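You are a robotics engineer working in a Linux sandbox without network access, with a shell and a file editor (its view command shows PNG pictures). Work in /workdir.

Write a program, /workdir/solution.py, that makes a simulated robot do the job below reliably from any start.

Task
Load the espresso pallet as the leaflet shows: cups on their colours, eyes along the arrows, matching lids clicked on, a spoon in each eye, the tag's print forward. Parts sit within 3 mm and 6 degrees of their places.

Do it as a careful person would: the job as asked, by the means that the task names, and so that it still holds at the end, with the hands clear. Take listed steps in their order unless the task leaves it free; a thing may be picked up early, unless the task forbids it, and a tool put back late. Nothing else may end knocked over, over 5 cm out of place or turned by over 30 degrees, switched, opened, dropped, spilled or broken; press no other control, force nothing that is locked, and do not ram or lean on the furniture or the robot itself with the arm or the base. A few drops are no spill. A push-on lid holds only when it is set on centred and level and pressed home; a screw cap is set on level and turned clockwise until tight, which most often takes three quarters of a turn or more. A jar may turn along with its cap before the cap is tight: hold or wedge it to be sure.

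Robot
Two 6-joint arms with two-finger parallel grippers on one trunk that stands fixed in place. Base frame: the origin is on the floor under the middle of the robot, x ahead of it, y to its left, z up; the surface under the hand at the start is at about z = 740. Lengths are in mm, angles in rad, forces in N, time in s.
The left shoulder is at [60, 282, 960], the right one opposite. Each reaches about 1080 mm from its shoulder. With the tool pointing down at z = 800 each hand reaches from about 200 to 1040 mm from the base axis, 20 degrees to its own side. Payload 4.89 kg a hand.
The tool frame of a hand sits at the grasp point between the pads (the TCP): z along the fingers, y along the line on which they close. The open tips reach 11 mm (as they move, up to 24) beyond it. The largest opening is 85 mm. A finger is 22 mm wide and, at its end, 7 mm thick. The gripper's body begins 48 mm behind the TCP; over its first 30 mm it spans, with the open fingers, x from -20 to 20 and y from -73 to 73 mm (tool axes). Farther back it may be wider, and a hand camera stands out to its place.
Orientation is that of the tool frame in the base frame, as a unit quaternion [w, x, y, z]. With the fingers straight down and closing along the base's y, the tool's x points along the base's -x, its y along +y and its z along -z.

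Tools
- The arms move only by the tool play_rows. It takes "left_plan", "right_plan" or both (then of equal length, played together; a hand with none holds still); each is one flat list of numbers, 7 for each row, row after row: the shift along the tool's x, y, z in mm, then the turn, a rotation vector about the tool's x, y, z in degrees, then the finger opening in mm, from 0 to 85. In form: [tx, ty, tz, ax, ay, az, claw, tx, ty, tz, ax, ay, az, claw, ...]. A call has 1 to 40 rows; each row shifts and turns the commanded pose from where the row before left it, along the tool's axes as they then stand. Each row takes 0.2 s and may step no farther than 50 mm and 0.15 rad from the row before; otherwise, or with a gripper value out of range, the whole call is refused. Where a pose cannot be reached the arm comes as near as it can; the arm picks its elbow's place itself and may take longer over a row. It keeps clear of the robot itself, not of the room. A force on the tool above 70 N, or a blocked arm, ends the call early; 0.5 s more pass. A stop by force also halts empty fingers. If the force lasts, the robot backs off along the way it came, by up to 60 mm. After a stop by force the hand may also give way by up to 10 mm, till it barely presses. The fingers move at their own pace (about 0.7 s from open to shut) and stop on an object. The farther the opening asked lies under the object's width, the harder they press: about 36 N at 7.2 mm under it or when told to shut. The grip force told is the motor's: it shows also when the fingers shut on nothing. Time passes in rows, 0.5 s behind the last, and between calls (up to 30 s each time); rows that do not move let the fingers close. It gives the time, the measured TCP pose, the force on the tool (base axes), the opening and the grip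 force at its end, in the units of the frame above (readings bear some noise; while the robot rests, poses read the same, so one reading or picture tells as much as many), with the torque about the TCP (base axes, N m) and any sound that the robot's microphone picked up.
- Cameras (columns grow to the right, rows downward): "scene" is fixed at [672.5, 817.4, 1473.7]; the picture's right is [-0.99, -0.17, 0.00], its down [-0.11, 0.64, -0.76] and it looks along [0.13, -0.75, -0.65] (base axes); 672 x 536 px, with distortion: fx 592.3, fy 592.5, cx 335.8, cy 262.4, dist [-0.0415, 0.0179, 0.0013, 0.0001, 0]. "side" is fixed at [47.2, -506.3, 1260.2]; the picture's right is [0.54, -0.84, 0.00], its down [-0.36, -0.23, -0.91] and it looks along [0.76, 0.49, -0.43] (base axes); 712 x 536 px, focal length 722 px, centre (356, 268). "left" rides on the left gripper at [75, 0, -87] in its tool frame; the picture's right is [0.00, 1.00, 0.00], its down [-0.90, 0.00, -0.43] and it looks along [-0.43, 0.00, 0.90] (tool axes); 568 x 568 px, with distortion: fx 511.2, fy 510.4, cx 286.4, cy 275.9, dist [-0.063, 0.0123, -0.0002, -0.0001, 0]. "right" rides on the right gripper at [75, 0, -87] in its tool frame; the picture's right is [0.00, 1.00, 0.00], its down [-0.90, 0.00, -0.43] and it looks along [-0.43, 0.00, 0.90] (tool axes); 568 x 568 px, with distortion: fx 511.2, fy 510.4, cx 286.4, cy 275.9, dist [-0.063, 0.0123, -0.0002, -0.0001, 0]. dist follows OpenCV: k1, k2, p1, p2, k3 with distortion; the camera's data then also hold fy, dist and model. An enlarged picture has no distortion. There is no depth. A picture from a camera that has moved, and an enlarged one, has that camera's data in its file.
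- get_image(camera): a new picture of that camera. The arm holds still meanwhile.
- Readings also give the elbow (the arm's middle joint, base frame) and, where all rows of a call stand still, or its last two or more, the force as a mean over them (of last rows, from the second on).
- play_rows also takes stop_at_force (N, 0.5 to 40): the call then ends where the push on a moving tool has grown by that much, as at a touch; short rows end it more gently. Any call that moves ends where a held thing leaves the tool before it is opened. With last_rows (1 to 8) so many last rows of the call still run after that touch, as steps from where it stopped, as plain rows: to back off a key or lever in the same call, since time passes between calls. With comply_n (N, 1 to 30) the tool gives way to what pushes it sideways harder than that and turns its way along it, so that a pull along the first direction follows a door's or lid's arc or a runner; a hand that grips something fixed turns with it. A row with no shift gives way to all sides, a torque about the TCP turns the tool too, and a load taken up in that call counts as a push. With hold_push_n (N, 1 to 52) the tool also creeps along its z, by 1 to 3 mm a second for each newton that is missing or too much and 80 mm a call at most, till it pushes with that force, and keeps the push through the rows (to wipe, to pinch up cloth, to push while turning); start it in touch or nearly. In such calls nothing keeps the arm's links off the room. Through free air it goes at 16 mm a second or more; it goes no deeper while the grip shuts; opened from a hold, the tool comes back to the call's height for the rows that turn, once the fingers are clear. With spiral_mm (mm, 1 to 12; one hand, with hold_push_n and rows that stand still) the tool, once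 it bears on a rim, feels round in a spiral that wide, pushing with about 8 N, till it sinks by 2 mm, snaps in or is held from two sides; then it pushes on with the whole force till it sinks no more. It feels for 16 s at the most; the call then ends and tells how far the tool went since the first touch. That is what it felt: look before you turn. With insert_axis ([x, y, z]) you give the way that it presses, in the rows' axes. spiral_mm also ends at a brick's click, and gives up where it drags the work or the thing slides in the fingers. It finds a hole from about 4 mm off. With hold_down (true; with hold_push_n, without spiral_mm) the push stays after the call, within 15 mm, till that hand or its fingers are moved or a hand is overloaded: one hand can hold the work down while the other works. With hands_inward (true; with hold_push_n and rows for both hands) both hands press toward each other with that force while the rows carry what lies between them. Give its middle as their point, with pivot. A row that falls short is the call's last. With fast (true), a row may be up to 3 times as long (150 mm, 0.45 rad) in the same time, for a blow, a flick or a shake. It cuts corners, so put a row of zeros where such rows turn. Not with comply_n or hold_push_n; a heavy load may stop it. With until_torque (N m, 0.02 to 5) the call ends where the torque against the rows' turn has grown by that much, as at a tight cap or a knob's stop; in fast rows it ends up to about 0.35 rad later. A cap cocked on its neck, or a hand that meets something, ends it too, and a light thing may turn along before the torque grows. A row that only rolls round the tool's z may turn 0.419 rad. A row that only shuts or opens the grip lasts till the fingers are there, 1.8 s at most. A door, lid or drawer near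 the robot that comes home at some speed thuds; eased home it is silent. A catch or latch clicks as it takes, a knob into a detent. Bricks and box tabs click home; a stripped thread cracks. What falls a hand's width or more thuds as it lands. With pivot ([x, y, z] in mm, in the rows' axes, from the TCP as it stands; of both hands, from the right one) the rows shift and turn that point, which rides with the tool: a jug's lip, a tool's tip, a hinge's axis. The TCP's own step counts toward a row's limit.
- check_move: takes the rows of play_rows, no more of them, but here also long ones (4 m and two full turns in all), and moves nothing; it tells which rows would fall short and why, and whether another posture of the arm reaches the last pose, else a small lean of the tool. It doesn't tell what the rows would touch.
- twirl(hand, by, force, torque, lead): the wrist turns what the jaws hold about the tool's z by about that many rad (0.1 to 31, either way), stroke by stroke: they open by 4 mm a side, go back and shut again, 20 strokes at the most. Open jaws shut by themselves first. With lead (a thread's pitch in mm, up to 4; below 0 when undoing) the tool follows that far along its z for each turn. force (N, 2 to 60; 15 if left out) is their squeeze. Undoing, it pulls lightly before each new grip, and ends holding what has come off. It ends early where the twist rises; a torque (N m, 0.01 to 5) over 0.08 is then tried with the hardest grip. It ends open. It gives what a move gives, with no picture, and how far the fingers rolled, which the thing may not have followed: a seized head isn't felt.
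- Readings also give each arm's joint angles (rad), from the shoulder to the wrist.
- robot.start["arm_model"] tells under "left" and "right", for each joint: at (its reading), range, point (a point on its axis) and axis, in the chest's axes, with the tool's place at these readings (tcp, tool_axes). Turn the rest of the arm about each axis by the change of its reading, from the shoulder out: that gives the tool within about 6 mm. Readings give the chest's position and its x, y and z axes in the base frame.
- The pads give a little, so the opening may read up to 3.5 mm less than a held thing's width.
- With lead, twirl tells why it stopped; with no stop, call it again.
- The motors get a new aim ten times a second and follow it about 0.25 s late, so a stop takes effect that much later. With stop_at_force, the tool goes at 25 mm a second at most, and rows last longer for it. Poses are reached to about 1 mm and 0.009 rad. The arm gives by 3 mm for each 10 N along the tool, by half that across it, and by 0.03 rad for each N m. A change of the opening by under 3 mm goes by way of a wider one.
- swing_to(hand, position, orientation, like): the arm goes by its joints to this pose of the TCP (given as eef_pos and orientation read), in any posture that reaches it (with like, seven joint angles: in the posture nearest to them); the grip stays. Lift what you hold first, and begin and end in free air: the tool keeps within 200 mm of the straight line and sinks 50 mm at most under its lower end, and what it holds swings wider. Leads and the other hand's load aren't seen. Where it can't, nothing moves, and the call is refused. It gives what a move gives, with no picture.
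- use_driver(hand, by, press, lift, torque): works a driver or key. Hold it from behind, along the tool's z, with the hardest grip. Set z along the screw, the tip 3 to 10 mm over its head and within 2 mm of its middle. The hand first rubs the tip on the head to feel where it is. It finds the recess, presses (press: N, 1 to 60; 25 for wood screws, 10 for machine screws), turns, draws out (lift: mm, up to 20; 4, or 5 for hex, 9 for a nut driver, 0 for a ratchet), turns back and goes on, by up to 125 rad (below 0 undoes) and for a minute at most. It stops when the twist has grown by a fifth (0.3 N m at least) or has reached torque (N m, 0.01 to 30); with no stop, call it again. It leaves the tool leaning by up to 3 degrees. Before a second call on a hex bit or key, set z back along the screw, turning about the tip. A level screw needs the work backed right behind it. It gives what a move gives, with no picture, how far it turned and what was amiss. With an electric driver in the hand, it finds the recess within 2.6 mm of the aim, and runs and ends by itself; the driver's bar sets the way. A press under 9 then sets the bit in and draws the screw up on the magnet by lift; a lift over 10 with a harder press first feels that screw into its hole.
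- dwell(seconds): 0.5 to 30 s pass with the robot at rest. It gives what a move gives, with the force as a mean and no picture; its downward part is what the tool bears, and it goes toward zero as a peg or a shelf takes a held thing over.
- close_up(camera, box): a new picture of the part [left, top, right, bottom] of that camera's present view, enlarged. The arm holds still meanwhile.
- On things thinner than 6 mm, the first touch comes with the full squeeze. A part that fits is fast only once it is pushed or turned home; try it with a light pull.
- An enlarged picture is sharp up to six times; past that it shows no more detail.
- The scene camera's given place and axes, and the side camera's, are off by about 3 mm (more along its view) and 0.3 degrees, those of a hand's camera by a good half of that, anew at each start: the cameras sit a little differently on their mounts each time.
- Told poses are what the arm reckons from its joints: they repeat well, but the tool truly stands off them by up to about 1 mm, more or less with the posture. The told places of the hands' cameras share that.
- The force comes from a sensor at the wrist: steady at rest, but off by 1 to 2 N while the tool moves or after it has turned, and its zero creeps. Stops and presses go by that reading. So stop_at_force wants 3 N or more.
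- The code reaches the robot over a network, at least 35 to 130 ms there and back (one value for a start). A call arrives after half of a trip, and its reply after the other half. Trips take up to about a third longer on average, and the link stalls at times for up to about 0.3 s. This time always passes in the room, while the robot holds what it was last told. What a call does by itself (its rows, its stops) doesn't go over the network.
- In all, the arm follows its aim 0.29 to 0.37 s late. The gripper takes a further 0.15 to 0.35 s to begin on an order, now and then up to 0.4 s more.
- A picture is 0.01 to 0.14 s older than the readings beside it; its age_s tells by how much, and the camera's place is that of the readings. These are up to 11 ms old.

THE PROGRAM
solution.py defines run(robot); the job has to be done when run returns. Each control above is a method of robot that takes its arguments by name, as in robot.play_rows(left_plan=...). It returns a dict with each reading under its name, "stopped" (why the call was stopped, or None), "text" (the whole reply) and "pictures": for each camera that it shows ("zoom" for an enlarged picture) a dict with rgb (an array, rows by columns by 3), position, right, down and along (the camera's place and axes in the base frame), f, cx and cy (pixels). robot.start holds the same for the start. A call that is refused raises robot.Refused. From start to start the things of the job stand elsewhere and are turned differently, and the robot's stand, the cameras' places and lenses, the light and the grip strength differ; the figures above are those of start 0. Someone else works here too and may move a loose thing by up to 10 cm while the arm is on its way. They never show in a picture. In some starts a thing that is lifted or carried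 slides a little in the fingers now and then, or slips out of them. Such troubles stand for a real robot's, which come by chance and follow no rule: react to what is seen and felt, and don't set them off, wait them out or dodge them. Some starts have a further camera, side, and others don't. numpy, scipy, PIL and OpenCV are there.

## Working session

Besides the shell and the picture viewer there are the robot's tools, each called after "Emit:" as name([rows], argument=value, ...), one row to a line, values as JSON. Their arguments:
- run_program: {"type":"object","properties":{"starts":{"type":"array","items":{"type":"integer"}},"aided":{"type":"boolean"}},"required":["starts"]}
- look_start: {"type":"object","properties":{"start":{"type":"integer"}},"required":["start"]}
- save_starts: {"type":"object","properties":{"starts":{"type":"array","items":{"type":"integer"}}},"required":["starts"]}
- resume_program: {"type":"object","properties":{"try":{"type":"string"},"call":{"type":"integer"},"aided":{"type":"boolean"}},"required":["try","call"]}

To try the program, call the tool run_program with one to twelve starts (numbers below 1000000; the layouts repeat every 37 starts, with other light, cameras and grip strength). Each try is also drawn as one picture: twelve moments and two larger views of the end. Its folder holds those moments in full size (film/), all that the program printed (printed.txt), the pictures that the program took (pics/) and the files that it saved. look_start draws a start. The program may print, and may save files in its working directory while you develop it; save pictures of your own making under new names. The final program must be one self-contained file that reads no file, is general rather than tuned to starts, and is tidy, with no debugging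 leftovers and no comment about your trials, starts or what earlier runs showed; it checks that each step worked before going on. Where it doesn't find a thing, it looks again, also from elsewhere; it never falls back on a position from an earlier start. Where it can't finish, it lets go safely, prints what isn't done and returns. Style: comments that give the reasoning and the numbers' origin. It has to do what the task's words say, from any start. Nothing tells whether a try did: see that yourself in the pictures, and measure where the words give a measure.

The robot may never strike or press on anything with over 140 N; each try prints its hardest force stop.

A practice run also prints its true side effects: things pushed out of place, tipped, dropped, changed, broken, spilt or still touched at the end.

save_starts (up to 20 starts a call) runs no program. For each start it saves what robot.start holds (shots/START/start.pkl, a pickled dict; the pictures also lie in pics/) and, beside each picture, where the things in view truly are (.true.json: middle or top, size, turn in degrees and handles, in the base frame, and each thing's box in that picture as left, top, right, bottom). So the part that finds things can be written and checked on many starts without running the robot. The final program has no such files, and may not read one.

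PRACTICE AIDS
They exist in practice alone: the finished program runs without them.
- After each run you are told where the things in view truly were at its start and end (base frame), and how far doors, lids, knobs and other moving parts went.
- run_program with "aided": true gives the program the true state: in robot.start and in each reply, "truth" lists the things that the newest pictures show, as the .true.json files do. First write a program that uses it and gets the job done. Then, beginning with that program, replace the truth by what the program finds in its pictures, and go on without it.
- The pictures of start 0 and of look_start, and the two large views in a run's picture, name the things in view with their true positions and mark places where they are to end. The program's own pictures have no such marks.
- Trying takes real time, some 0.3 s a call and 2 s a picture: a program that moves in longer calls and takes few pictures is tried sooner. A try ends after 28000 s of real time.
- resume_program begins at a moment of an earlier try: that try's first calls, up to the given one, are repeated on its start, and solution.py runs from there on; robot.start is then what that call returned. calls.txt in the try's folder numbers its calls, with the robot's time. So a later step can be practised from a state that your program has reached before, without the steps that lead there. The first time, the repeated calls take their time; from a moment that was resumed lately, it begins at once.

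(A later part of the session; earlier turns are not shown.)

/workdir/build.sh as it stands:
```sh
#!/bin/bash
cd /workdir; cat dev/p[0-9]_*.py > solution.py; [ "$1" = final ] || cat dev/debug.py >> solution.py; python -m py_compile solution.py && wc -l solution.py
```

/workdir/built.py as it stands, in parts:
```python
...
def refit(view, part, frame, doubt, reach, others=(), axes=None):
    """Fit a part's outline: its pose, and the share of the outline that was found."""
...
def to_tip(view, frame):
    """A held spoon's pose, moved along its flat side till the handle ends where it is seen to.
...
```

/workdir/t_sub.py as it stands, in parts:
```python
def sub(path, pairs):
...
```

```bash
cd /workdir && sed -n 1,360p dev/p6_acting.py
```

```text
# ---------------------------------------------------------------- moving an arm

class Setback(Exception):
    """A step didn't work; the part is looked at again and the step is repeated."""


class Arm:
    """One arm with its camera. aim is the commanded pose, from which all rows are counted."""

    def __init__(self, robot, hand):
        self.robot, self.hand, self.side = robot, hand, SIDES[hand]
        self.reading, self.claw = robot.start, 85.0
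        self.aim = self.measured()
        self.mount = camera_mount(robot.start["pictures"][hand])
        self.rest = rest_pose(self.side)
        self.part = self.grip = None
        self.snapped = False

    def measured(self):
        w, x, y, z = self.reading[self.hand + "_orientation"]
        return pose(self.reading[self.hand + "_eef_pos"],
                    Rotation.from_quat([x, y, z, w]).as_matrix())

    def resting(self):
        return length((self.aim - self.rest)[:3, 3]) < 30

    def width(self):
        return self.reading[self.hand + "_width"]

    def holds(self):
        """Whether the part is between the fingers; the pads may give by 3.5 mm."""
        return self.part is not None and (
            max(self.grip.width - 3.6, 0.8) < self.width() < self.grip.width + 2.5)

    def play(self, tools, claw=None, step=46.0, **options):
        """Go through these poses in rows of at most step mm. Tells whether a touch ended it."""
        self.claw = self.claw if claw is None else claw
        poses = [self.aim]
        for tool in tools:
            last, change = poses[-1], inv(poses[-1]) @ tool
            count = int(max(length(change[:3, 3]) / step, length(rotation_vector(change)) / 0.145))
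            poses += [blend(last, tool, (k + 1) / (count + 1)) for k in range(count + 1)]
        for first in range(0, len(poses) - 1, 40):
            batch = poses[first:first + 41]
            changes = [inv(a) @ b for a, b in zip(batch, batch[1:])]
            rows = [float(value) for change in changes for value in (
                *change[:3, 3], *np.degrees(rotation_vector(change)), self.claw)]
            try:
                self.reading = self.robot.play_rows(**{self.hand + "_plan": rows}, **options)
            except self.robot.Refused as why:
                raise Setback(why) from why
            self.aim = batch[-1]
            self.snapped |= "snap" in self.reading.get("heard", "")
            if why := self.reading["stopped"]:
                self.aim = self.measured()
                if "as much as was asked" not in why:
                    raise Setback(why)
                # After a touch the aim lies on the row's line, as far along as the tool got.
                way = unit(batch[-1][:3, 3] - batch[0][:3, 3])
                self.aim = pose(way * (way @ (self.aim - batch[0])[:3, 3])) @ batch[0]
                return True
        return False

    def lag(self):
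        """What to add to an aim: friction keeps the joints up to 3 mm behind, alike nearby."""
        return self.aim @ inv(self.measured())

    def reach(self, tool):
        """Go to a pose nearby, in free air, to within 0.3 mm."""
        for _ in range(3):
            self.play([self.lag() @ tool], step=15)
            if length(apply(inv(tool) @ self.measured(), 50 * Z) - 50 * Z) < 0.3:
                break

    def lower(self, tool, force, slowly=5.0):
        """Go on down to a pose, the last mm slowly, till a touch. Gives the height that is left."""
        above = self.measured()[2, 3] - tool[2, 3]
        heights = np.concatenate([np.arange(above - 4.5, slowly, -4.5), np.arange(slowly, -0.1, -1)])
        self.play([self.lag() @ raised(tool, height) for height in heights[heights < max(above, 0.5)]],
                  stop_at_force=force)
        return self.measured()[2, 3] - tool[2, 3]

    def ease(self):
        """Stop pressing down, but stay in place."""
        self.play([raised(self.aim, (self.measured() - self.aim)[2, 3])])

    def wrench(self):
        return np.array([self.reading[self.hand + name]
                         for name in ("_wrist_force", "_wrist_torque")], float)

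    def set_claw(self, claw):
        self.play([self.aim], claw)

    def look(self, point=None, size=None):
        """A new picture; with a point, an enlarged one of size mm round it."""
        if point is None:
            picture = self.robot.get_image(camera=self.hand)["pictures"][self.hand]
        else:
            lens = self.robot.start["pictures"][self.hand]
            p = apply(inv(self.aim @ CAMERA), point)
            half, side = lens["f"] * size / 2 / p[2], len(lens["rgb"])
            centre = np.clip(lens["f"] * p[:2] / p[2] + (lens["cx"], lens["cy"]), half, side - half)
            box = [int(value) for value in np.clip([*(centre - half), *(centre + half)], 0, side)]
            picture = self.robot.close_up(camera=self.hand, box=box)["pictures"]["zoom"]
        return View(picture, min(self.width(), 85), self.mount)


# ---------------------------------------------------------------- the job

# Where to look for cups and lids, in the pallet's frame: the usual places first.
SURVEY = [(-105, 240), (95, 310), (-105, -240), (95, -310), (-130, 0), (-80, 430), (-80, -430),
          (220, 400), (220, -400), (110, 90), (110, -90)]


FALL_SURVEY = [(-140, 0), (-120, 220), (-120, -220), (50, 170), (50, -170), (150, 0), (0, 380), (0, -380)]


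class Job:
    def __init__(self, robot):
        self.arms = {hand: Arm(robot, hand) for hand in SIDES}
        self.bench = None

    # ---- getting about

    def other(self, arm):
        return self.arms["right" if arm.hand == "left" else "left"]

    def travel(self, arm, tool, claw=None, meet=False):
        """Take a hand to a pose by a free way. The other goes to its rest, unless they meet."""
        other = self.other(arm)
        if not meet and tool is not arm.rest and not other.resting():
            self.travel(other, other.rest)
        solids = as_solids(arm_balls(other.side, other.aim, other.claw), other.aim, other.claw)
        if self.bench:
            solids += self.bench.obstacles(arm.part) + self.bench.floors
        load = arm.part and as_balls(apply(inv(arm.grip.tool), skin(arm.part.kind)))
        opening = arm.grip.width if arm.part else max(arm.width(), claw or 0)
        # Spoons aren't carried over the loaded cups, since no hand fits down between those.
        spoon = arm.part and arm.part.kind == "spoon"
        via = self.bench.way_round(arm.aim[:3, 3], tool[:3, 3]) if spoon else ()
        # A cup on the board is 70 mm tall. Staying above that also clears one that has been moved.
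        way = route(arm.side, arm.aim, tool, min(opening, 85), load, solids,
                    PLATE_HEIGHT + TABLE_TOP + 70, via)
        if way is None:
            raise Setback("there is no free way for the hand")
        arm.play(way, claw)
        if length((arm.measured() - tool)[:3, 3]) > 7:
            arm.aim = arm.measured()
            raise Setback("the hand fell short of its pose")

    def approach(self, arm, tool, height, claw=None):
        """Go to stand above a pose, and note it: should the step fail again, plans will avoid it."""
        self.bench.tried.append((arm.side, tool))
        self.travel(arm, raised(tool, height), claw)

    def view_of(self, point, distance, pitch, aside=0):
        """Look at a point with the arm that is better placed for it."""
        solids = self.bench.obstacles() + self.bench.floors if self.bench else []
        # An arm that is out already keeps the work up to 60 mm across the middle.
        for arm in sorted(self.arms.values(), key=lambda arm: 120 * arm.resting() - arm.side * point[1]):
            for tool in viewpoints(arm.side, point, distance, pitch, aside):
                if clearance(arm_balls(arm.side, tool, 85), solids) > 20:
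                    self.travel(arm, tool, 85)
                    return arm.look()
        raise Setback("the place can't be looked at")

    # ---- finding

    def find_bench(self):
        for x, y in ((850, 0), (750, 250), (750, -250), (1000, 200), (1000, -200), (650, 0)):
            pallet = find_pallet(self.view_of(np.array([x, y, PLATE_HEIGHT]), 620, 12))
            if pallet is not None:
                break
        else:
            raise Setback("the pallet isn't to be seen")
        bench = Bench(pallet)
        for aside in (0, 15, -15):
            view = self.view_of(apply(pallet, (250, 0, 70)), 700, 32, aside)
            bench.leaflet = find_leaflet(view, bench)
            if bench.leaflet is not None:
                break
        else:
            raise Setback("the leaflet's stand isn't to be seen")
        self.bench = bench
        closer = find_pallet(self.view_of(apply(pallet, (-15, 0, 0)), 330, 0))
        self.bench = Bench(pallet if closer is None else closer)
        self.bench.leaflet = bench.leaflet

    def search(self, first=()):
        """Look for all cups and lids whose places are unknown: at the first places, then all over."""
        bench = self.bench
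        best = {part: 0.33 for part in bench.parts if part.kind in ATTITUDES and part.frame is None}
        places = [*first, *(apply(bench.pallet, (x, y, 0)) for x, y in SURVEY)]
        for aside in (0, 35, -35):
            for place in places:
                # True finds score 0.4 to 0.95, the cloths and half-hidden parts less than 0.5.
                if all(sure > (0.52 if aside == 0 else 0.33) for sure in best.values()):
                    return
                view = self.view_of(place, 480, 18, aside)
                for colour in {part.colour for part in best}:
                    for sure, part, frame in spot(view, bench, colour):
                        if sure > best.get(part, 1):
                            best[part], part.frame, part.eye_seen = sure, frame, False

    def search_fallen(self, part):
        """Look for a spoon or the tag: where it was lost, then farther off and from other sides."""
        bench, others = self.bench, self.bench.obstacles(part)
        places = sorted((apply(bench.pallet, (x, y, 0)) for x, y in FALL_SURVEY),
                        key=lambda place: length(place - part.last))
        looks = [(part.last, 0, 0), (part.last, 30, 50), (part.last, 30, -50)] + [
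            (place, pitch, aside) for pitch, aside in ((0, 0), (30, 50), (30, -50)) for place in places]
        for place, pitch, aside in looks:
            view = self.view_of(place, 320, pitch, aside)
            # True finds score 0.3 to 0.9 and shadows up to 0.35, so a second picture decides.
            sure, frame = spot_fallen(view, bench, part, place + grid([0, -90, 90], [0, -90, 90], [0]))
            finds = [(sure, frame, view.eye)]
            # It may also just have dropped into a slot.
            for slot in bench.goals(part) + bench.stops(part, None):
                if part.missed is None or length(slot[:3, 3] - part.missed) > 5:
                    frame, share = refit(view, part, slot, [1, 1, 0.5, 1, 1, 2], 2, others)
                    finds.append((share - 0.42, frame, None))
            for sure, frame, eye in sorted(finds, key=lambda find: -find[0])[:2]:
                if sure > 0.27:
                    part.frame, part.seen_from = frame, eye
                    aside = best_side(bench, part, view.eye)
                    if self.track(self.view_of(part.middle(), 220, 30, aside), part):
                        return

    def track(self, view, part):
        """Bring a part's pose up to date from a near picture. Tells whether it is still there."""
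        bench, others = self.bench, self.bench.obstacles(part)
        if part.seen_from is not None:
            share, frame = refind_fallen(view, bench, part)
            part.seen_from = view.eye
            if part.kind == "tag" and share > 0:
                frame = read_tag(view, frame)
        elif part.kind == "spoon":
            # It shows little but its edge, so its slot tells best where it is.
            frame, share = refit(view, part, in_slot(view, bench, part, part.frame),
                                 [0.1, 0.3, 0.5, 0.5, 0.2, 2], 2, others)
        elif part.kind == "tag":
            frame, share = refit(view, part, part.frame, [1.5, 1.5, 0.5, 1, 1, 2], 3, others)
        elif bench.gap_below(part.kind, part.frame) > 5:
            frame, share = refit(view, part, part.frame, [2, 2, 1.5, 3, 3, 3], 4, others)
        else:
            frame, share = settle(view, bench, part, part.frame, others)
        if share < 0.42 and part.kind in ATTITUDES:
            finds = [find for find in spot(view, bench, part.colour) if find[1] is part]
            share, _, frame = max(finds, key=lambda find: find[0], default=(0, None, None))
            part.eye_seen = False
        # In its slot a spoon or the tag is near dark edges, which part of any outline finds.
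        if share < (0.35 if part.kind in ATTITUDES else 0.42 if part.seen_from is None else 0.26):
            part.missed = part.frame[:3, 3]
            part.lose()
            return False
        if part.kind == "cup":
            turned, seen = turn_to_eye(view, frame, others)
            if seen or not part.eye_seen:
                frame, part.eye_seen = turned, seen
        part.frame = frame
        return True

    def inspect(self, view, part):
        """Look at a part that was just put down, and measure it against what it sits in."""
        bench = self.bench
        if not self.track(view, part):
            raise Setback("it isn't where it was put")
        if part.kind in ("cup", "tag"):
            seat, seen = bench.pallet, fit_pallet(view, bench, bench.loose_solids())
        else:
            cup, lid = bench.cups[part.colour], bench.lids[part.colour]
            seat = cup.frame
            seen, _ = fit_lidded(view, cup, lid, bench.obstacles(cup, lid))
        part.frame = seat @ inv(seen) @ part.frame

    def locate(self, part):
        """Make sure that a part's pose is known, and for a cup try to see its eye."""
        if part.frame is None and part.kind in FALLEN:
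            self.search_fallen(part)
        elif part.frame is None:
            self.search([] if part.last is None else [part.last])
        for aside in (0, 60):
            if part.frame is not None and part.kind == "cup" and not part.eye_seen:
                self.track(self.view_of(part.middle(), 230, 0, aside), part)
        if part.frame is None:
            raise Setback("it isn't to be seen")

    # ---- picking and placing

    def plan(self, part):
        # A spoon has 17 degrees of play in its holder, so the fingers may twist it a little.
        for twist in (0, 11, -11) if part.kind == "spoon" else (0,):
            start = part.frame @ turn(Z, twist)
            if move := plan_move(self.bench, part, start):
                return move, turn(Z, twist)
        raise Setback("no grip leads to its place")

    def pick(self, part):
        """Take a part, after a last look from right above it. Gives the planned move."""
        move, twist = self.plan(part)
        arm, grip, planned = self.arms[move.hand], move.grip, part.frame
        self.approach(arm, planned @ twist @ grip.tool, HOVER, grip.opening)
        if not self.track(arm.look(), part):
            raise Setback("it is no longer where it was")
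        frame = part.frame @ twist
        tool, change = frame @ grip.tool, inv(planned) @ part.frame
        if (length(change[:3, 3]) > 12 or length(rotation_vector(change)) > 0.2
                or posture(arm.side, tool)[2] < 0.2 or np.isinf(crowding(
                    self.bench, part, frame, arm.hand, grip, self.bench.obstacles(part), 1))):
            raise Setback("it lies otherwise than it seemed")
        arm.play([arm.lag() @ raised(tool, HOVER - 14)])
        if arm.lower(tool, 6, slowly=2) > 2.5:
            raise Setback("the fingers met something")
        arm.set_claw(0)
        self.lift(arm, part, grip)
        return move

    def lift(self, arm, part, grip, step=(0, 0, 0)):
        """Check that the shut fingers hold the part, and that they still do once it is lifted."""
        frame, arm.part, arm.grip = part.frame, part, grip
        part.lose()
        if not arm.holds():
            part.missed = frame[:3, 3]
            raise Setback("the fingers missed it")
        arm.play([pose(step) @ raised(arm.aim, height) for height in (2, HOVER)[not any(step):]], step=20)
        if not arm.holds():
            part.frame = frame
            raise Setback("it slipped out as it was lifted")
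        part.missed = part.seen_from = None

    def pick_up(self, part):
        """Take up a fallen spoon or tag. It is only 2 to 3 mm thick, so the tips feel for the floor."""
        bench = self.bench
        choice = plan_floor_grip(bench, part)
        if choice is None:
            raise Setback("the fingers have no room where it lies")
        arm, where, grip = self.arms[choice[0]], choice[1], floor_grip(bench, part, *choice[1:])
        planned = part.frame @ grip.tool
        self.approach(arm, planned, HOVER, grip.opening)
        if not self.track(arm.look(), part):
            raise Setback("it is no longer where it was")
        grip = floor_grip(bench, part, *choice[1:])
        tool = part.frame @ grip.tool
        change = inv(planned) @ tool
        if (length(change[:3, 3]) > 15 or length(rotation_vector(change)) > 0.25 or np.isinf(
                grip.cost + crowding(bench, part, part.frame, arm.hand, grip, bench.obstacles(part), 1))):
            raise Setback("it lies otherwise than it seemed")
        arm.play([arm.lag() @ raised(tool, height) for height in (HOVER - 14, 18)], step=20)
        # The tips move forward as they close.
        closing = tip_depth(grip.width) - tip_depth(grip.opening)
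        if arm.lower(raised(tool, -4 - closing), 3, slowly=7) > 8:
            raise Setback("the fingers met something")
        # Tips that hit so low an edge at full speed may ride up on it.
        arm.play([raised(arm.aim, closing - 1)], grip.width + 3)
        arm.set_claw(0)
        # A spoon that lies on its edge is less than half as wide.
        on_edge = part.kind == "spoon" and 0.8 < arm.width() < 0.5 * grip.width
        tool = squared(inv(part.frame) @ arm.measured(), where.point, Y if on_edge else where.axis)
        self.lift(arm, part, grip._replace(tool=tool, width=round(arm.width()) if on_edge else grip.width),
```

```bash
cd /workdir && sed -n 360,700p dev/p6_acting.py; cat dev/debug.py
```

```text
        self.lift(arm, part, grip._replace(tool=tool, width=round(arm.width()) if on_edge else grip.width),
                  bench.way_out(part))

    def hand_over(self, giver):
        """Pass a part to the other hand, which takes it by its top as it would take it standing."""
        part, taker = giver.part, self.other(giver)
        self.measure_hold(giver.look(), giver)
        plan = plan_meeting(self.bench, part, giver.hand, giver.grip)
        if plan is None:
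            return self.set_aside(giver)
        tool, grip = plan
        self.travel(giver, tool)
        held = giver.measured() @ inv(giver.grip.tool)
        self.travel(taker, backed(held @ grip.tool, STAND_OFF), grip.opening, meet=True)
        try:
            taker.play([backed(held @ grip.tool, 45)], step=25)
            view = taker.look(apply(held, MIDDLES[part.kind]), 100)
            frame, share = see_offered(view, part, giver.measured(), giver.grip)
            giver.grip = giver.grip._replace(tool=inv(frame) @ giver.measured())
            grip = min((other for other in GRIPS[part.kind]),
                       key=lambda other: length(rotation_vector(inv(view.tool) @ frame @ other.tool)))
            if share < 0.4 or not hands_clear(giver.grip, grip):
                raise Setback("it isn't held out as it seemed")
            taker.reach(backed(frame @ grip.tool, 30))
            if taker.play([taker.lag() @ frame @ grip.tool], step=4, stop_at_force=5):
                raise Setback("the other hand met something")
            taker.set_claw(0)
            taker.part, taker.grip = part, grip
            if not taker.holds():
                taker.part = None
                raise Setback("the other hand missed it")
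            giver.part = None
        finally:
            empty = taker if giver.part else giver
            empty.set_claw(empty.grip.opening if empty is giver else grip.opening)
            empty.play([backed(empty.aim, STAND_OFF)], step=20)

    def measure_hold(self, view, arm):
        """See how the part really sits between the fingers. The pads centre it across them."""
        part, held = arm.part, view.tool @ inv(arm.grip.tool)
        doubt = {"cup": [3, 0.6, 2, 2, 5, 2], "lid": [3, 0.4, 2, 1, 4, 1],
                 "spoon": [0.1, 0.3, 0, 0.7, 0, 0], "tag": [1.5, 0.3, 1.5, 0.7, 3, 2]}[part.kind]
        if abs(arm.grip.tool[2, 2]) < 0.7 and part.kind in FALLEN:
            doubt = [3, 0.3, 2, 2, 3, 1]
        elif part.kind == "spoon":
            held = to_tip(view, refit(view, part, held, doubt, 3.5, axes=view.tool)[0])
        frame, share = refit(view, part, held, doubt, 3.5, axes=view.tool)
        if share < 0.6:
            # It may have slid: search farther.
            slid = refit(view, part, held, np.multiply(doubt, [3, 1, 4, 1, 3, 1]), 10, axes=view.tool)
            frame, share = slid if slid[1] > share + 0.08 else (frame, share)
        if part.kind == "cup":
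            turned, seen = turn_to_eye(view, frame, ())
            if seen:
                frame, part.eye_seen = turned, True
        arm.grip = arm.grip._replace(tool=inv(frame) @ view.tool)
        return part.solids(frame)

    def aim_at(self, view, part, move, held):
        """A move's end as this view has it. It shows the part too, so the camera's errors cancel."""
        bench = self.bench
        if part.kind == "spoon":
            return raised(in_slot(view, bench, part, move.end, held), move.final * DROP["spoon"])
        if not move.final:
            return move.end
        if part.kind == "lid":
            cup = bench.cups[part.colour]
            frame, share, count = fit(view, cup_outline(cup.colour), cup.frame, [1.5, 1.5, 0, 0, 0, 0], 3,
                                      own=SHAPES["cup"], others=bench.obstacles(cup) + held)
            # A leaning hand's lid may hide the whole cup; then the pallet has to do.
            if count > 25 and share > 0.4:
                return frame @ inv(cup.frame) @ move.end
            if count > 60 and share < 0.25:
                cup.lose()
                raise Setback("its cup isn't in its place")
        return fit_pallet(view, bench, bench.loose_solids() + held) @ inv(bench.pallet) @ move.end

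    def carry(self, arm, move):
        """Bring the held part over the end of its move. Gives that end as it is seen from there."""
        part = arm.part
        self.approach(arm, move.end @ arm.grip.tool, HOVER - 10)
        view = arm.look()
        end = self.aim_at(view, part, move, self.measure_hold(view, arm))
        tool = end @ arm.grip.tool
        _, _, elbow, _, _, roll = posture(arm.side, tool)
        if (length(rotation_vector(inv(arm.aim) @ tool)) > 0.2 or elbow < 0.2 or abs(roll) > 3.03
                or np.isinf(crowding(self.bench, part, end, arm.hand, arm.grip,
                                     self.bench.obstacles(part), 0))):
            raise Setback("it sits otherwise in the hand than it seemed")
        return end

    def put_down(self, arm, end):
        """Lower a cup or lid till it all but stands; pressed down, it would twist as it is let go."""
        tool = raised(end @ arm.grip.tool, 0.5)
        arm.play([arm.lag() @ raised(tool, 24)])
        left = arm.lower(tool, 4, slowly=4)
        if left > 5:
            arm.play([raised(tool, HOVER - 10)])
            raise Setback("it met something on its way down")
        if arm.reading["stopped"]:
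            arm.play([raised(arm.aim, 1.2)])

    def press_lid(self, arm, end):
        """Set the lid on its cup and press till it clicks, or till it slides in the fingers.

        It rests 2 mm above its seat and clicks at 11 to 16 N; the grip bears 11 to 25 N. If it
        is 1 mm or more off the middle, its skirt lands on the rim, 8 mm up.
        """
        tool = end @ arm.grip.tool
        arm.play([arm.lag() @ raised(tool, 18)])
        arm.snapped = False
        arm.lower(raised(tool, 2), 3, slowly=8)
        zero = arm.wrench()
        for _ in range(16):
            arm.play([raised(arm.aim, -3.5)], step=1.8)
            force, torque = arm.wrench() - zero
            above = arm.measured()[2, 3] - tool[2, 3]
            if arm.snapped or above < -3.5 or (force[2] > 21 and above < 4):
                arm.part.clicked = arm.snapped
                return arm.ease()
            if force[2] > 21:
                break
            if force[2] > 3 and above > 5:
                # The torque tells on which side it has landed; that is the way to the middle.
                contact = arm.measured()[:3, 3] + 1000 * np.cross(force, torque) / (force @ force)
                way = unit((contact - end[:3, 3])[:2])
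                lifted = raised(arm.aim, above + 3 + tool[2, 3] - arm.aim[2, 3])
                arm.play([lifted, shift(*way, 0) @ lifted])
        arm.play([raised(tool, HOVER - 10)], step=10)
        raise Setback("it doesn't go over the rim")

    def press_home(self, lid):
        """Press a lid that sits on its cup with the shut fingers, which needs no friction."""
        hand, press = plan_press(self.bench, lid)
        arm, tool = self.arms[hand], lid.frame @ press
        self.approach(arm, tool, HOVER, 0)
        arm.snapped = False
        arm.lower(raised(tool, 2), 3)
        zero = arm.wrench()[0, 2]
        for _ in range(12):
            if not arm.snapped and arm.wrench()[0, 2] - zero < 28:
                arm.play([raised(arm.aim, -3)], step=1.5)
        # A lid that bears 28 N at the height of its seat was home already.
        seat = self.bench.goals(lid)[0] @ press
        lid.clicked = arm.snapped or abs(arm.measured()[2, 3] - seat[2, 3]) < 1
        arm.play([raised(tool, HOVER)], 70, step=15)
        self.inspect(arm.look(), lid)

    def insert(self, arm, move, end):
        """Thread a spoon or the tag into its slot, aiming anew from just above the mouth."""
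        part = arm.part
        depth = SLOT.high[2] if part.kind == "tag" else SPOON_HANG - move.final * DROP["spoon"]
        # A cup would tip under a push on its eye; the other slots are firm and may rub a little.
        force = 3 if part.kind == "spoon" and move.final else 7
        # The tag's black edge doesn't show against the slot's mouth, so it is looked at higher up.
        rise = depth + (6 if part.kind == "spoon" else 26)
        # One picture can't tell a slide along the fingers from one across them, so later tries
        # feel to either side.
        for aside in (0, 0, 2.2, -2.2):
            arm.play([arm.lag() @ raised(end @ arm.grip.tool, rise + more) for more in (6, 0)], step=15)
            view = arm.look(end[:3, 3] + (rise + 6) * Z, 100)
            held = self.measure_hold(view, arm)
            end = self.aim_at(view, part, move, held)
            tool = end @ shift(aside, 0, 0) @ arm.grip.tool
            arm.reach(raised(tool, depth + 3))
            if arm.lower(raised(tool, depth - 5), force, slowly=9) < 1.5:
                if arm.lower(tool, force + 4, slowly=1) < depth / 3:
                    return end
        raise Setback("it doesn't go into its slot")

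    def true_up(self, arm):
        """Lid and spoon may turn the light cup. Turn it back by the spoon that is in its eye."""
        bench, spoon = self.bench, arm.part
        for _ in range(3):
            view = arm.look()
            held = spoon.solids(view.tool @ inv(arm.grip.tool))
            cup, seen = see_eye(view, bench, spoon.colour, held)
            place = fit_pallet(view, bench, bench.loose_solids() + held) @ ring_place(spoon.colour)
            off = apply(inv(place) @ cup, EYE_SLOT * X)[1]
            if not seen or abs(off) < 1.2:
                return
            arm.reach(pose(-np.clip(off, -4, 4) * place[:3, 1]) @ arm.measured())

    def release(self, arm, end):
        part, opening = arm.part, arm.grip.opening
        arm.part = None
        part.frame = end
        self.bench.tried.clear()
        arm.set_claw(opening if part.kind != "spoon" else 12)
        arm.play([raised(arm.aim, HOVER)], step=15)

    def set_aside(self, arm):
        """Put the held part down on a free spot, turned as it is."""
        part, frame = arm.part, arm.aim @ inv(arm.grip.tool)
        ends = [self.bench.set_down(part.kind, pose(spot - frame[:3, 3]) @ frame)
                for spot in self.bench.free_spots(part)]
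        if not ends:
            raise Setback("there is no free spot for it")
        end = min(ends, key=lambda end: strain(arm.side, end @ arm.grip.tool))
        self.travel(arm, raised(end @ arm.grip.tool, HOVER - 10))
        self.put_down(arm, end)
        self.release(arm, end)
        if part.kind in FALLEN:
            part.lose()

    def advance(self, part):
        """Make one move with a part, to its place or to a stop on the way, and look at it."""
        arm = next((arm for arm in self.arms.values() if arm.part), None)
        if arm is None:
            self.locate(part)
            if self.in_place(part):
                return
            if part.kind in FALLEN and tilt(part.frame) > 35:
                return self.pick_up(part)
            if part.kind == "lid" and np.less(self.bench.misfit(part), (4.5, 6)).all():
                return self.press_home(part)
            move = self.pick(part)
            arm = self.arms[move.hand]
        elif arm.part is not part:
            return self.set_aside(arm)
        else:
            move = plan_move(self.bench, part, arm.aim @ inv(arm.grip.tool), (arm.hand, arm.grip))
            if move is None:
                return self.hand_over(arm)
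        end = self.carry(arm, move)
        if part.kind in ("spoon", "tag"):
            end = raised(self.insert(arm, move, end), -move.final * DROP.get(part.kind, 0))
            if part.kind == "spoon" and move.final:
                self.true_up(arm)
        elif part.kind == "lid" and move.final:
            self.press_lid(arm, end)
        else:
            self.put_down(arm, end)
        self.release(arm, end)
        arm.set_claw(70)
        self.inspect(arm.look(), part)

    def in_place(self, part):
        """Whether it was last seen in its place, with a margin on the task's 3 mm and 6 degrees."""
        far, turned = self.bench.misfit(part)
        if part.kind == "cup":
            return far < 2.2 and turned < 3 and part.eye_seen
        return far < 3 and turned < 6 and (part.clicked or part.kind != "lid")

    def recover(self):
        """After a setback: note what has slipped out, and lift the hands clear of the work."""
        for arm in self.arms.values():
            if arm.part and not arm.holds():
                part, arm.part = arm.part, None
                part.last, part.eye_seen = arm.aim[:3, 3] * (1, 1, 0) + PLATE_HEIGHT * Z, False
                arm.set_claw(arm.grip.opening)
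            if arm.aim[2, 3] < PLATE_HEIGHT + 110:
                arm.play([within_reach(arm.side, raised(arm.aim, 40))], step=15)

    def open_steps(self):
        """The parts that aren't in their places, in the leaflet's order."""
        bench = self.bench
        order = [parts[colour] for row in (("blue", "orange"), ("red", "yellow"))
                 for parts in (bench.cups, bench.lids) for colour in row]
        return [part for part in order + bench.spoons + [bench.tag] if not self.in_place(part)]

    def load(self):
        """Work on the first open step till none is left. A toppled cup takes up to four moves."""
        tries, troubled = collections.Counter(), False
        while parts := self.open_steps():
            tries[parts[0]] += 1
            if tries[parts[0]] > 16:
                raise Setback(f"the {parts[0]} can't be brought to its place")
            try:
                if troubled:
                    self.recover()
                troubled = False
                self.advance(parts[0])
            except Setback as why:
                print(f"{parts[0]}: {why}; trying again")
                troubled = True

    def review(self):
        """Look the loaded pallet over, since a later step may have upset an earlier one."""
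        bench = self.bench
        unseen = [*bench.lids.values(), *bench.spoons, bench.tag]
        for y, aside in ((60, -30), (-60, 30), (0, 0), (70, 40), (-70, -40)):
            view = self.view_of(apply(bench.pallet, (-10, y, 45)), 260, 25, aside)
            unseen = [part for part in unseen if refit(view, part, part.frame, [2, 2, 1, 1, 1, 1], 3,
                                                       bench.obstacles(part))[1] < 0.45]
            if not unseen:
                return
        for part in unseen:
            part.lose()

    def do(self):
        self.find_bench()
        self.search()
        self.load()
        self.review()
        self.load()

    def let_go(self, arm):
        """Put down what a hand still holds: on a free spot, or else on what is below it."""
        try:
            self.set_aside(arm)
        except Setback:
            if arm.holds():
                arm.lower(raised(arm.aim, PLATE_HEIGHT + TABLE_TOP - arm.aim[2, 3]), 3)
            arm.part = None
            arm.set_claw(arm.grip.opening)
            arm.play([raised(arm.aim, HOVER)], step=15)

    def withdraw(self):
        """Leave the bench with empty hands, whatever has gone before."""
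        with contextlib.suppress(Setback):
            self.recover()
        for arm in self.arms.values():
            with contextlib.suppress(Setback):
                if arm.part:
                    self.let_go(arm)
                self.travel(arm, arm.rest)


def run(robot):
    job = Job(robot)
    try:
        job.do()
    except Setback as why:
        missing = ", ".join(map(str, job.open_steps())) if job.bench else "all parts"
        print(f"Not done: {why}. Still to be loaded: {missing}.")
    job.withdraw()


# ================================================================ DEBUG (development only)
import pickle, time, traceback
np.set_printoptions(precision=1, suppress=True, linewidth=200)
LOG = open("log.txt", "w")
STATE = {"call": 0, "t": 0.0, "truth": [], "ctx": [], "views": []}
def note(*a):
    LOG.write(f"[{STATE['call']:3d} {STATE['t']:5.1f}] " + " ".join(str(x) for x in a) + "\n"); LOG.flush()
def brief(f):
    return "None" if f is None else f"{f[:3, 3]} h{heading(f):.1f} T{tilt(f):.1f}"
class Spy:
    def __init__(self, robot):
        self._r, self.start, self.Refused = robot, robot.start, robot.Refused
    def __getattr__(self, name):
        def call(**k):
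            rep = getattr(self._r, name)(**k)
            STATE["call"] += 1; STATE["t"] = rep.get("t", STATE["t"])
            if "truth" in rep and rep.get("pictures"): STATE["truth"] = rep["truth"]
            if name == "play_rows":
                h = "left" if "left_plan" in k else "right"
                rows = np.array(k[h + "_plan"]).reshape(-1, 7)
                opts = {a: b for a, b in k.items() if not a.endswith("_plan")}
                note("   play", h[0], len(rows), "claw", rows[-1, 6], opts or "", "->", np.array(rep[h + "_eef_pos"]), "Tq", np.array(rep[h + "_wrist_torque"]) * 100, "w", rep[h + "_width"], "F", np.array(rep[h + "_wrist_force"]), (rep["stopped"] or "")[:110], ("HEARD " + rep["heard"]) if "heard" in rep else "")
            return rep
        return call
TN = {"cup": "espresso cup", "lid": "espresso lid", "spoon": "tasting spoon", "tag": "batch tag"}
def versus(kind, f):
    if f is None: return ""
    c = apply(f, (9, 0, 31) if kind == "cup" else MIDDLES[kind])
    ts = [t for t in STATE["truth"] if t["name"] == TN[kind]]
    if not ts: return ""
    t = min(ts, key=lambda t: length(np.array(t["centre"]) - c))
    off = {"cup": 0, "lid": 0, "spoon": 90, "tag": 90}[kind]
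    return f"| err {c - t['centre']} yaw {(heading(f) - t['yaw'] - off + 180) % 360 - 180:.1f} trueT {t['tilt']}"
def wrap(cls, name, after=None, before=None):
    old = getattr(cls, name)
    def new(self, *a, **k):
        if before: before(self, *a, **k)
        r = old(self, *a, **k)
        if after: after(self, r, *a, **k)
        return r
    setattr(cls, name, new)
def looked(self, view, *a, **k):
    view.call = STATE["call"]
    b = STATE["job"].bench
    STATE["views"].append(dict(call=STATE["call"], hand=self.hand, opening=min(self.width(), 85), mount=self.mount, zoom=bool(a), truth=STATE["truth"], held=self.part and (str(self.part), self.grip),
        bench=b and dict(pallet=b.pallet, leaflet=b.leaflet, parts={str(p): dict(vars(p)) for p in b.parts})))
    if self.part: STATE["views"][-1]["held"] = (str(self.part), tuple(self.grip))
    pickle.dump(STATE["views"], open("views.pkl", "wb"))
wrap(Arm, "look", looked)
wrap(Job, "__init__", lambda s, r, *a: (STATE.update(job=s), note("mounts", [x.mount[:3, 3] for x in s.arms.values()])))
wrap(Job, "find_bench", lambda s, r: note("pallet", brief(s.bench.pallet), "leaflet", brief(s.bench.leaflet)))
wrap(Job, "search", lambda s, r, *a: note("searched; missing", [str(p) for p in s.bench.parts if p.frame is None]))
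wrap(Job, "track", lambda s, r, v, p: note("track", p, r, brief(p.frame), "eye" if p.eye_seen else "", "share %.2f" % STATE.get("share", 0), versus(p.kind, p.frame), "misfit", np.array(s.bench.misfit(p)) if s.bench.misfit(p)[0] < 20 else ""))
wrap(Job, "plan", lambda s, r, p: note("PLAN", p, r[0].hand, "final" if r[0].final else "stop", brief(r[0].end), "lean %.0f/%.0f" % (180 - tilt(p.frame @ r[0].grip.tool), 180 - tilt(r[0].end @ r[0].grip.tool)), "cost", r[0].grip.cost))
def held_after(s, r, v, arm):
    f = v.tool @ inv(arm.grip.tool); d = inv(v.tool) @ f @ STATE["grip0"]
    m = np.array(MIDDLES[arm.part.kind]); mv = apply(inv(arm.grip.tool), m) - apply(inv(STATE["grip0"]), m)
    note("hold", arm.part, "moved", mv, np.degrees(rotation_vector(d)), "share %.2f" % STATE.get("share", 0), versus(arm.part.kind, f))
wrap(Job, "measure_hold", held_after, lambda s, v, arm: STATE.update(grip0=arm.grip.tool))
wrap(Job, "aim_at", lambda s, r, v, p, m, h: note("goal", p, "shift", (r - m.end)[:3, 3], "turn %.1f" % heading(r @ inv(m.end)), versus("cup", r @ inv(m.end) @ s.bench.cups[p.colour].frame) if p.kind in ("lid", "spoon") and m.final else ""))
wrap(Job, "inspect", lambda s, r, v, p: note("INSPECT", p, np.array(s.bench.misfit(p)), "ok" if s.in_place(p) else "NOT OK"))
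wrap(Arm, "lower", lambda s, r, t, *a, **k: note("   lowered: off", (s.measured() - t)[:3, 3], "lag before", STATE["lag"]), lambda s, *a, **k: STATE.update(lag=(s.measured() - s.aim)[:3, 3]))
wrap(Job, "hand_over", lambda s, r, a: note("HANDED", s.other(a).part, "w", s.other(a).width()))
def spy_on(name, show):
    old = globals()[name]
    def new(*a, **k):
        t0 = time.process_time(); r = old(*a, **k); note(name, show(r, *a), "cpu %.1f" % (time.process_time() - t0)); return r
    globals()[name] = new
spy_on("spot_fallen", lambda r, v, b, p, pts: f"{p} {r[0]:.2f} {brief(r[1])} {versus(p.kind, r[1])}")
spy_on("refind_fallen", lambda r, v, b, p: f"{p} {r[0]:.2f} {brief(r[1])} {versus(p.kind, r[1])}")
spy_on("plan_floor_grip", lambda r, *a: r and (r[0], *r[1], *r[2:]))
spy_on("plan_meeting", lambda r, *a: r and brief(r[0]))
spy_on("see_offered", lambda r, v, p, t, g: f"share {r[1]:.2f} moved {brief(g.tool @ inv(t) @ r[0])} {versus(p.kind, r[0])}")
spy_on("to_tip", lambda r, v, f: "%.1f" % (inv(f) @ r)[0, 3])
spy_on("see_eye", lambda r, v, b, c, *a: f"{r[1]} {brief(r[0])} {versus('cup', r[0])}")
_refit = refit
def refit(*a, **k):
    r = _refit(*a, **k); STATE["share"] = r[1]; return r
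_print = print
def print(*a):
    note("PRINT", *a)
    if a != STATE.get("said"): _print(f"[{STATE['call']}]", *[str(x).replace("; trying again", "")[:90] for x in a])
    STATE["said"] = a
STATES = []
def snapshot(job):
    b = job.bench
    STATES.append(dict(call=STATE["call"], mounts={h: a.mount for h, a in job.arms.items()}, pallet=b.pallet, leaflet=b.leaflet, parts={str(p): dict(vars(p)) for p in b.parts}))
    pickle.dump(STATES, open("states.pkl", "wb"))
wrap(Job, "recover", lambda s, r, *a: snapshot(s))
def before_advance(s, p):
    if STATE.get("cur") is not p: snapshot(s); note("LOAD", p)
    STATE["cur"] = p
wrap(Job, "advance", None, before_advance)
SKIP = set()
_open, _load = Job.open_steps, Job.load
Job.open_steps = lambda s: [p for p in _open(s) if p not in SKIP and not (p.kind in ("lid", "spoon") and s.bench.cups[p.colour] in SKIP)]
def load(self):
    while True:
        try:
            return _load(self)
        except Setback as why:
            print("FAILED", why); SKIP.add(self.open_steps()[0]); self.withdraw()
Job.load = load
_review = Job.review
def review(self):
    if SKIP: return
    global refit
    old = refit
    def refit(v, p, *a, **k):
        r = old(v, p, *a, **k); note("review", p, "%.2f" % r[1]); return r
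    try: _review(self)
    finally: refit = old
Job.review = review
_run = run
def run(robot):
    try:
        _run(Spy(robot))
    except Exception:
        note(traceback.format_exc()); raise
    finally:
        _print("calls", STATE["call"], "t", STATE["t"], "cpu", round(time.process_time()))
```

```bash
cd /workdir && cat t_tip.py; echo ------; cat t_ev.py; echo -----; cat t_sp.py; echo ----; cat t_v.py; echo ---; cat t_lib.py; cat lg.sh mk.py t_sub.py; ls runs | tail -30
```

```text
from t_v import *
import re
old=[];new=[];pk=[]
for r in sorted(glob.glob('runs/020_*/views.pkl')+glob.glob('runs/010_*/views.pkl')):
    run=r.split('/')[1]; V=views(run); out=[]
    for c,v in V.items():
        if v['held'] and 'spoon' in v['held'][0] and not v['zoom'] and abs(v['held'][1][0][2,2])>.7:
            view,_=getview(V,c); p=Part('spoon'); held=view.tool@inv(v['held'][1][0]); d=[0.1,0.3,0,0.7,0,0]
            f0=refit(view,p,held,d,3.5,axes=view.tool)[0]; b=benchof(v)
            t=min([t for t in v['truth'] if t['name']=='tasting spoon'],key=lambda t:length(np.array(t['centre'])-apply(f0,(0,0,35))))
            col=v['held'][0].split()[0]; ce=0
            if length((b.cups[col].frame@SPOON_SEAT-f0)[:2,3])<10:
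                cf=see_eye(view,b,col,p.solids(f0))[0]; cc=apply(cf,(9,0,31))
                ce=min([cc-t['centre'] for t in v['truth'] if t['name']=='espresso cup'],key=length)[0]
            sg=-np.sign(view.tool[0,0])
            gs=[to_tip(view,f0@shift(dx,0,0)) for dx in (0,-2,2)]
            es=[sg*((apply(g,(0,0,35))-t['centre'])[0]-ce) for g in gs]
            e0=apply(f0,(0,0,35))-t['centre']; e0[0]=sg*(e0[0]-ce)
            if abs(e0[2])<1.7 and gs[0] is not f0: old.append(e0[0]); new.append(es)
            out.append(f"{c}:{e0[0]:.1f}>{es[0]:.1f}"+(f"({es[1]:.1f},{es[2]:.1f})" if np.ptp(es)>.6 else '')+(f"dz{e0[2]:.0f}" if abs(e0[2])>1.7 else ''))
    print(run[4:],' '.join(out))
print(np.mean(old),np.std(old),np.median(new,0),np.std(new,0))
------
import sys,pickle,glob,numpy as np,os
for r in sorted(glob.glob(f'runs/{sys.argv[1]}*')):
    vs=pickle.load(open(r+'/views.pkl','rb'))
    tag=[t for v in vs for t in v['truth'] if t['name']=='batch tag'][0]
    P=np.array(tag['centre'][:2])+(115,-220); P=np.round(P)
    last={}
    for v in vs:
        for t in v['truth']:
            c=np.array(t['centre'])-(*P,0)
            for col,(x,y) in dict(b=(56,1),o=(56,-1),r=(-34,1),y=(-34,-1)).items():
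                for n,k,w,z in (('espresso cup','C',54,799),('espresso lid','L',45,829),('tasting spoon','S',83.2,809)):
                    e=c-(x,y*w,z)
                    if t['name']==n and np.linalg.norm(e)<10: last[k+col]=(np.linalg.norm(e),(t['yaw']-90*y+180)%360-180 if k!='L' else 0,t['tilt'])
            e=c-(-95,0,786)
            if t['name']=='batch tag' and np.linalg.norm(e)<10: last['T']=(np.linalg.norm(e),t['yaw']+90,t['tilt'])
    print(os.path.basename(r)[4:],len(last),' '.join(f"{k}{v[0]:.1f}"+(f"/{v[1]:.0f}" if k[0]!='L' else '')+(f"t{v[2]:.0f}" if v[2]>2 else '') for k,v in sorted(last.items())))
-----
from t_v import *
import re
for r in sorted(glob.glob(f'runs/{sys.argv[1]}*')):
    run=os.path.basename(r); V=views(run); L=open(r+'/log.txt').read().split('\n')
    m=[l for l in L if 'mounts' in l][0]; out=[]
    seen=set()
    for i,l in enumerate(L):
        if ' hold ' in l and 'spoon' in l and ' goal ' in L[i+1]:
            c=int(l[1:].split()[0]); v=V[c]
            if not v['zoom'] or v['held'][0] in seen: continue
            seen.add(v['held'][0])
            e=lambda s: np.array(re.search(r'err \[([^\]]*)\]',s).group(1).split(),float)
            view,_=getview(V,c)
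            out.append(f"{c} {v['held'][0][0]}{v['hand'][0]} camx{view.tool[0,0]:+.0f} lean{180-tilt(view.tool):.0f} d{(e(l)-e(L[i+1]))[:2]} s{re.search('share ([0-9.]+)',l).group(1)}")
    print(run[4:],' | '.join(out))
----
from t_lib import *
from PIL import Image
def views(run):
    vs=pickle.load(open(f'/workdir/runs/{run}/views.pkl','rb'))
    fs=sorted([p for p in glob.glob(f'/workdir/runs/{run}/pics/*.png') if not os.path.basename(p).startswith('000')],key=lambda p:int(os.path.basename(p).split('_')[0]))
    for v,f in zip(vs,fs[-len(vs):] if len(fs)>=len(vs) else fs): v['file']=f
    return {v['call']:v for v in vs}
def picture(f):
    j=json.load(open(f[:-4]+'.json'))
    j['rgb']=np.array(Image.open(f).convert('RGB'))
    return j
def getview(V,call):
    v=V[call]
    return View(picture(v['file']),v['opening'],v['mount']),v
def benchof(v):
    b=Bench(v['bench']['pallet']); b.leaflet=v['bench']['leaflet']
    for p in b.parts: vars(p).update(v['bench']['parts'][str(p)])
    return b
def crop(view,im,p,r,z):
    c=view.project(p)*z; h=int(r*view.scale(p)*z)
    M=np.float32([[1,0,h-c[0]],[0,1,h-c[1]]]); return cv2.warpAffine(im,M,(2*h,2*h))
def hiders(view,v,*without):
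    if not v['bench']: return []
    b=benchof(v); others=[s for p in b.parts if str(p) not in without for s in p.solids()]
    if v['held']:
        k=v['held'][0].split()[-1]; others+=[s.at(view.tool@inv(v['held'][1][0])) for s in SHAPES[k]]
    return others
---
import glob,pickle,json,os,sys
src=''.join(open(f).read() for f in sorted(glob.glob('/workdir/dev/p[0-9]_*.py')))
open('/workdir/built.py','w').write(src)
from built import *
np.set_printoptions(precision=2,suppress=True,linewidth=160)
def loadd(run,name,mount=None):
    d=pickle.load(open(f'/workdir/runs/{run}/{name}.pkl','rb')); return View(list(d['pictures'].values())[0],d.get('w',85),mount),d
def draw(view,outline,frame,own=(),others=(),im=None,z=1):
    if im is None: im=cv2.resize((view.image**.8*255).astype(np.uint8),None,fx=z,fy=z,interpolation=cv2.INTER_CUBIC)
    e=visible_edges(view,outline,frame,own,others)
    if len(e[0]):
        n,o,s=match_edges(view,frame,e,2.5)
        for p,oo,ss in zip(view.project(apply(frame,e[0])),o,s):
            cv2.circle(im,tuple(((p+.5)*z*16-8).astype(int)),int(16*1.3),(0,255,0) if ss>.5 and abs(oo)<1.8 else (255,0,255),-1,cv2.LINE_AA,4)
    return im
def sheet(ims,cols,size,out='/workdir/v/a.png'):
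    ims=[cv2.resize(i,(size,size),interpolation=cv2.INTER_AREA) for i in ims]
    while len(ims)%cols: ims.append(ims[0]*0)
    cv2.imwrite(out,np.vstack([np.hstack(ims[i:i+cols]) for i in range(0,len(ims),cols)])[...,::-1])
RUNS=[os.path.basename(r) for r in sorted(glob.glob('/workdir/runs/007_*'))]
#!/bin/bash
# lg.sh run from to
awk -F'[][ ]+' -v a=$2 -v b=$3 '$2>=a && $2<=b' runs/$1/log.txt | sed -E 's/stopped in row ([0-9]+) \([a-z]+ hand\): /STOP\1 /; s/the force on the tool changed.*/touch/; s/\{.stop_at_force.: ([0-9.]+)\}/f\1/; s/ +/ /g; s/\[ /[/g; s/claw /c/; s/ play//' | cut -c1-150
# mk.py RUN CALL script : solution.py that resumes with the state of RUN at CALL and runs test(job)
import sys,pickle,glob,base64,json,os,subprocess
run,call,script=sys.argv[1],int(sys.argv[2]),sys.argv[3]
subprocess.run(['./build.sh'])
vs=pickle.load(open(f'runs/{run}/views.pkl','rb'))
mounts={v['hand']:v['mount'] for v in vs}
if os.path.exists(f'runs/{run}/states.pkl'):
    b=[s for s in pickle.load(open(f'runs/{run}/states.pkl','rb')) if s['call']<=call][-1]
    mounts=b['mounts']
else: b=[v for v in vs if v['call']>=call and v['bench']][0]['bench']
lens={h:json.load(open(f'runs/{run}/pics/000_{h}.json')) for h in ('left','right')}
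def plain(o):
    import numpy as np
    if isinstance(o,np.ndarray): return {'__a':o.tolist()}
    if isinstance(o,np.generic): return o.item()
    if isinstance(o,dict): return {k:plain(v) for k,v in o.items()}
    return o
blob=json.dumps(plain(dict(mounts=mounts,bench=b,lens=lens)))
open('solution.py','a').write(f'''
import json
SAVED = json.loads({blob!r}, object_hook=lambda d: np.array(d["__a"]) if "__a" in d else d)
def resumed(robot):
    robot.start = dict(robot.start, pictures={{h: dict(l, rgb=np.zeros((568, 568, 3), np.uint8)) for h, l in SAVED["lens"].items()}})
    job = Job(robot)
    for h, arm in job.arms.items():
        arm.mount = SAVED["mounts"][h]; arm.claw = min(arm.width(), 85)
    job.bench = b = Bench(SAVED["bench"]["pallet"]); b.leaflet = SAVED["bench"]["leaflet"]
    for p in b.parts: vars(p).update(SAVED["bench"]["parts"][str(p)])
    test(job)
_run = resumed
'''+open(script).read())
def sub(path, pairs):
    s=open(path).read()
    for a,b in pairs:
        if isinstance(a,tuple):
            i=s.index(a[0]); j=s.index(a[1],i) if a[1] else len(s); s=s[:i]+b+s[j:]
        else:
            assert a in s,a; s=s.replace(a,b)
    open(path,'w').write(s)
009_start22
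010_start37
010_start38
010_start40
010_start42
010_start44
010_start45
010_start48
010_start54
011_start54
012_start48
013_start38
014_start38
015_start45
016_start48
017_start48
018_start48
019_start45
020_start104
020_start78
020_start79
020_start83
020_start84
020_start87
020_start89
020_start92
020_start93
020_start94
020_start95
020_start97
```

```bash
cd /workdir && python - <<'E'
from t_sub import sub
sub('dev/p6_acting.py',[('''        elif part.kind == "spoon":
            held = to_tip(view, refit(view, part, held, doubt, 3.5, axes=view.tool)[0])
''','')])
E
./build.sh
```

```text
2407 solution.py
```

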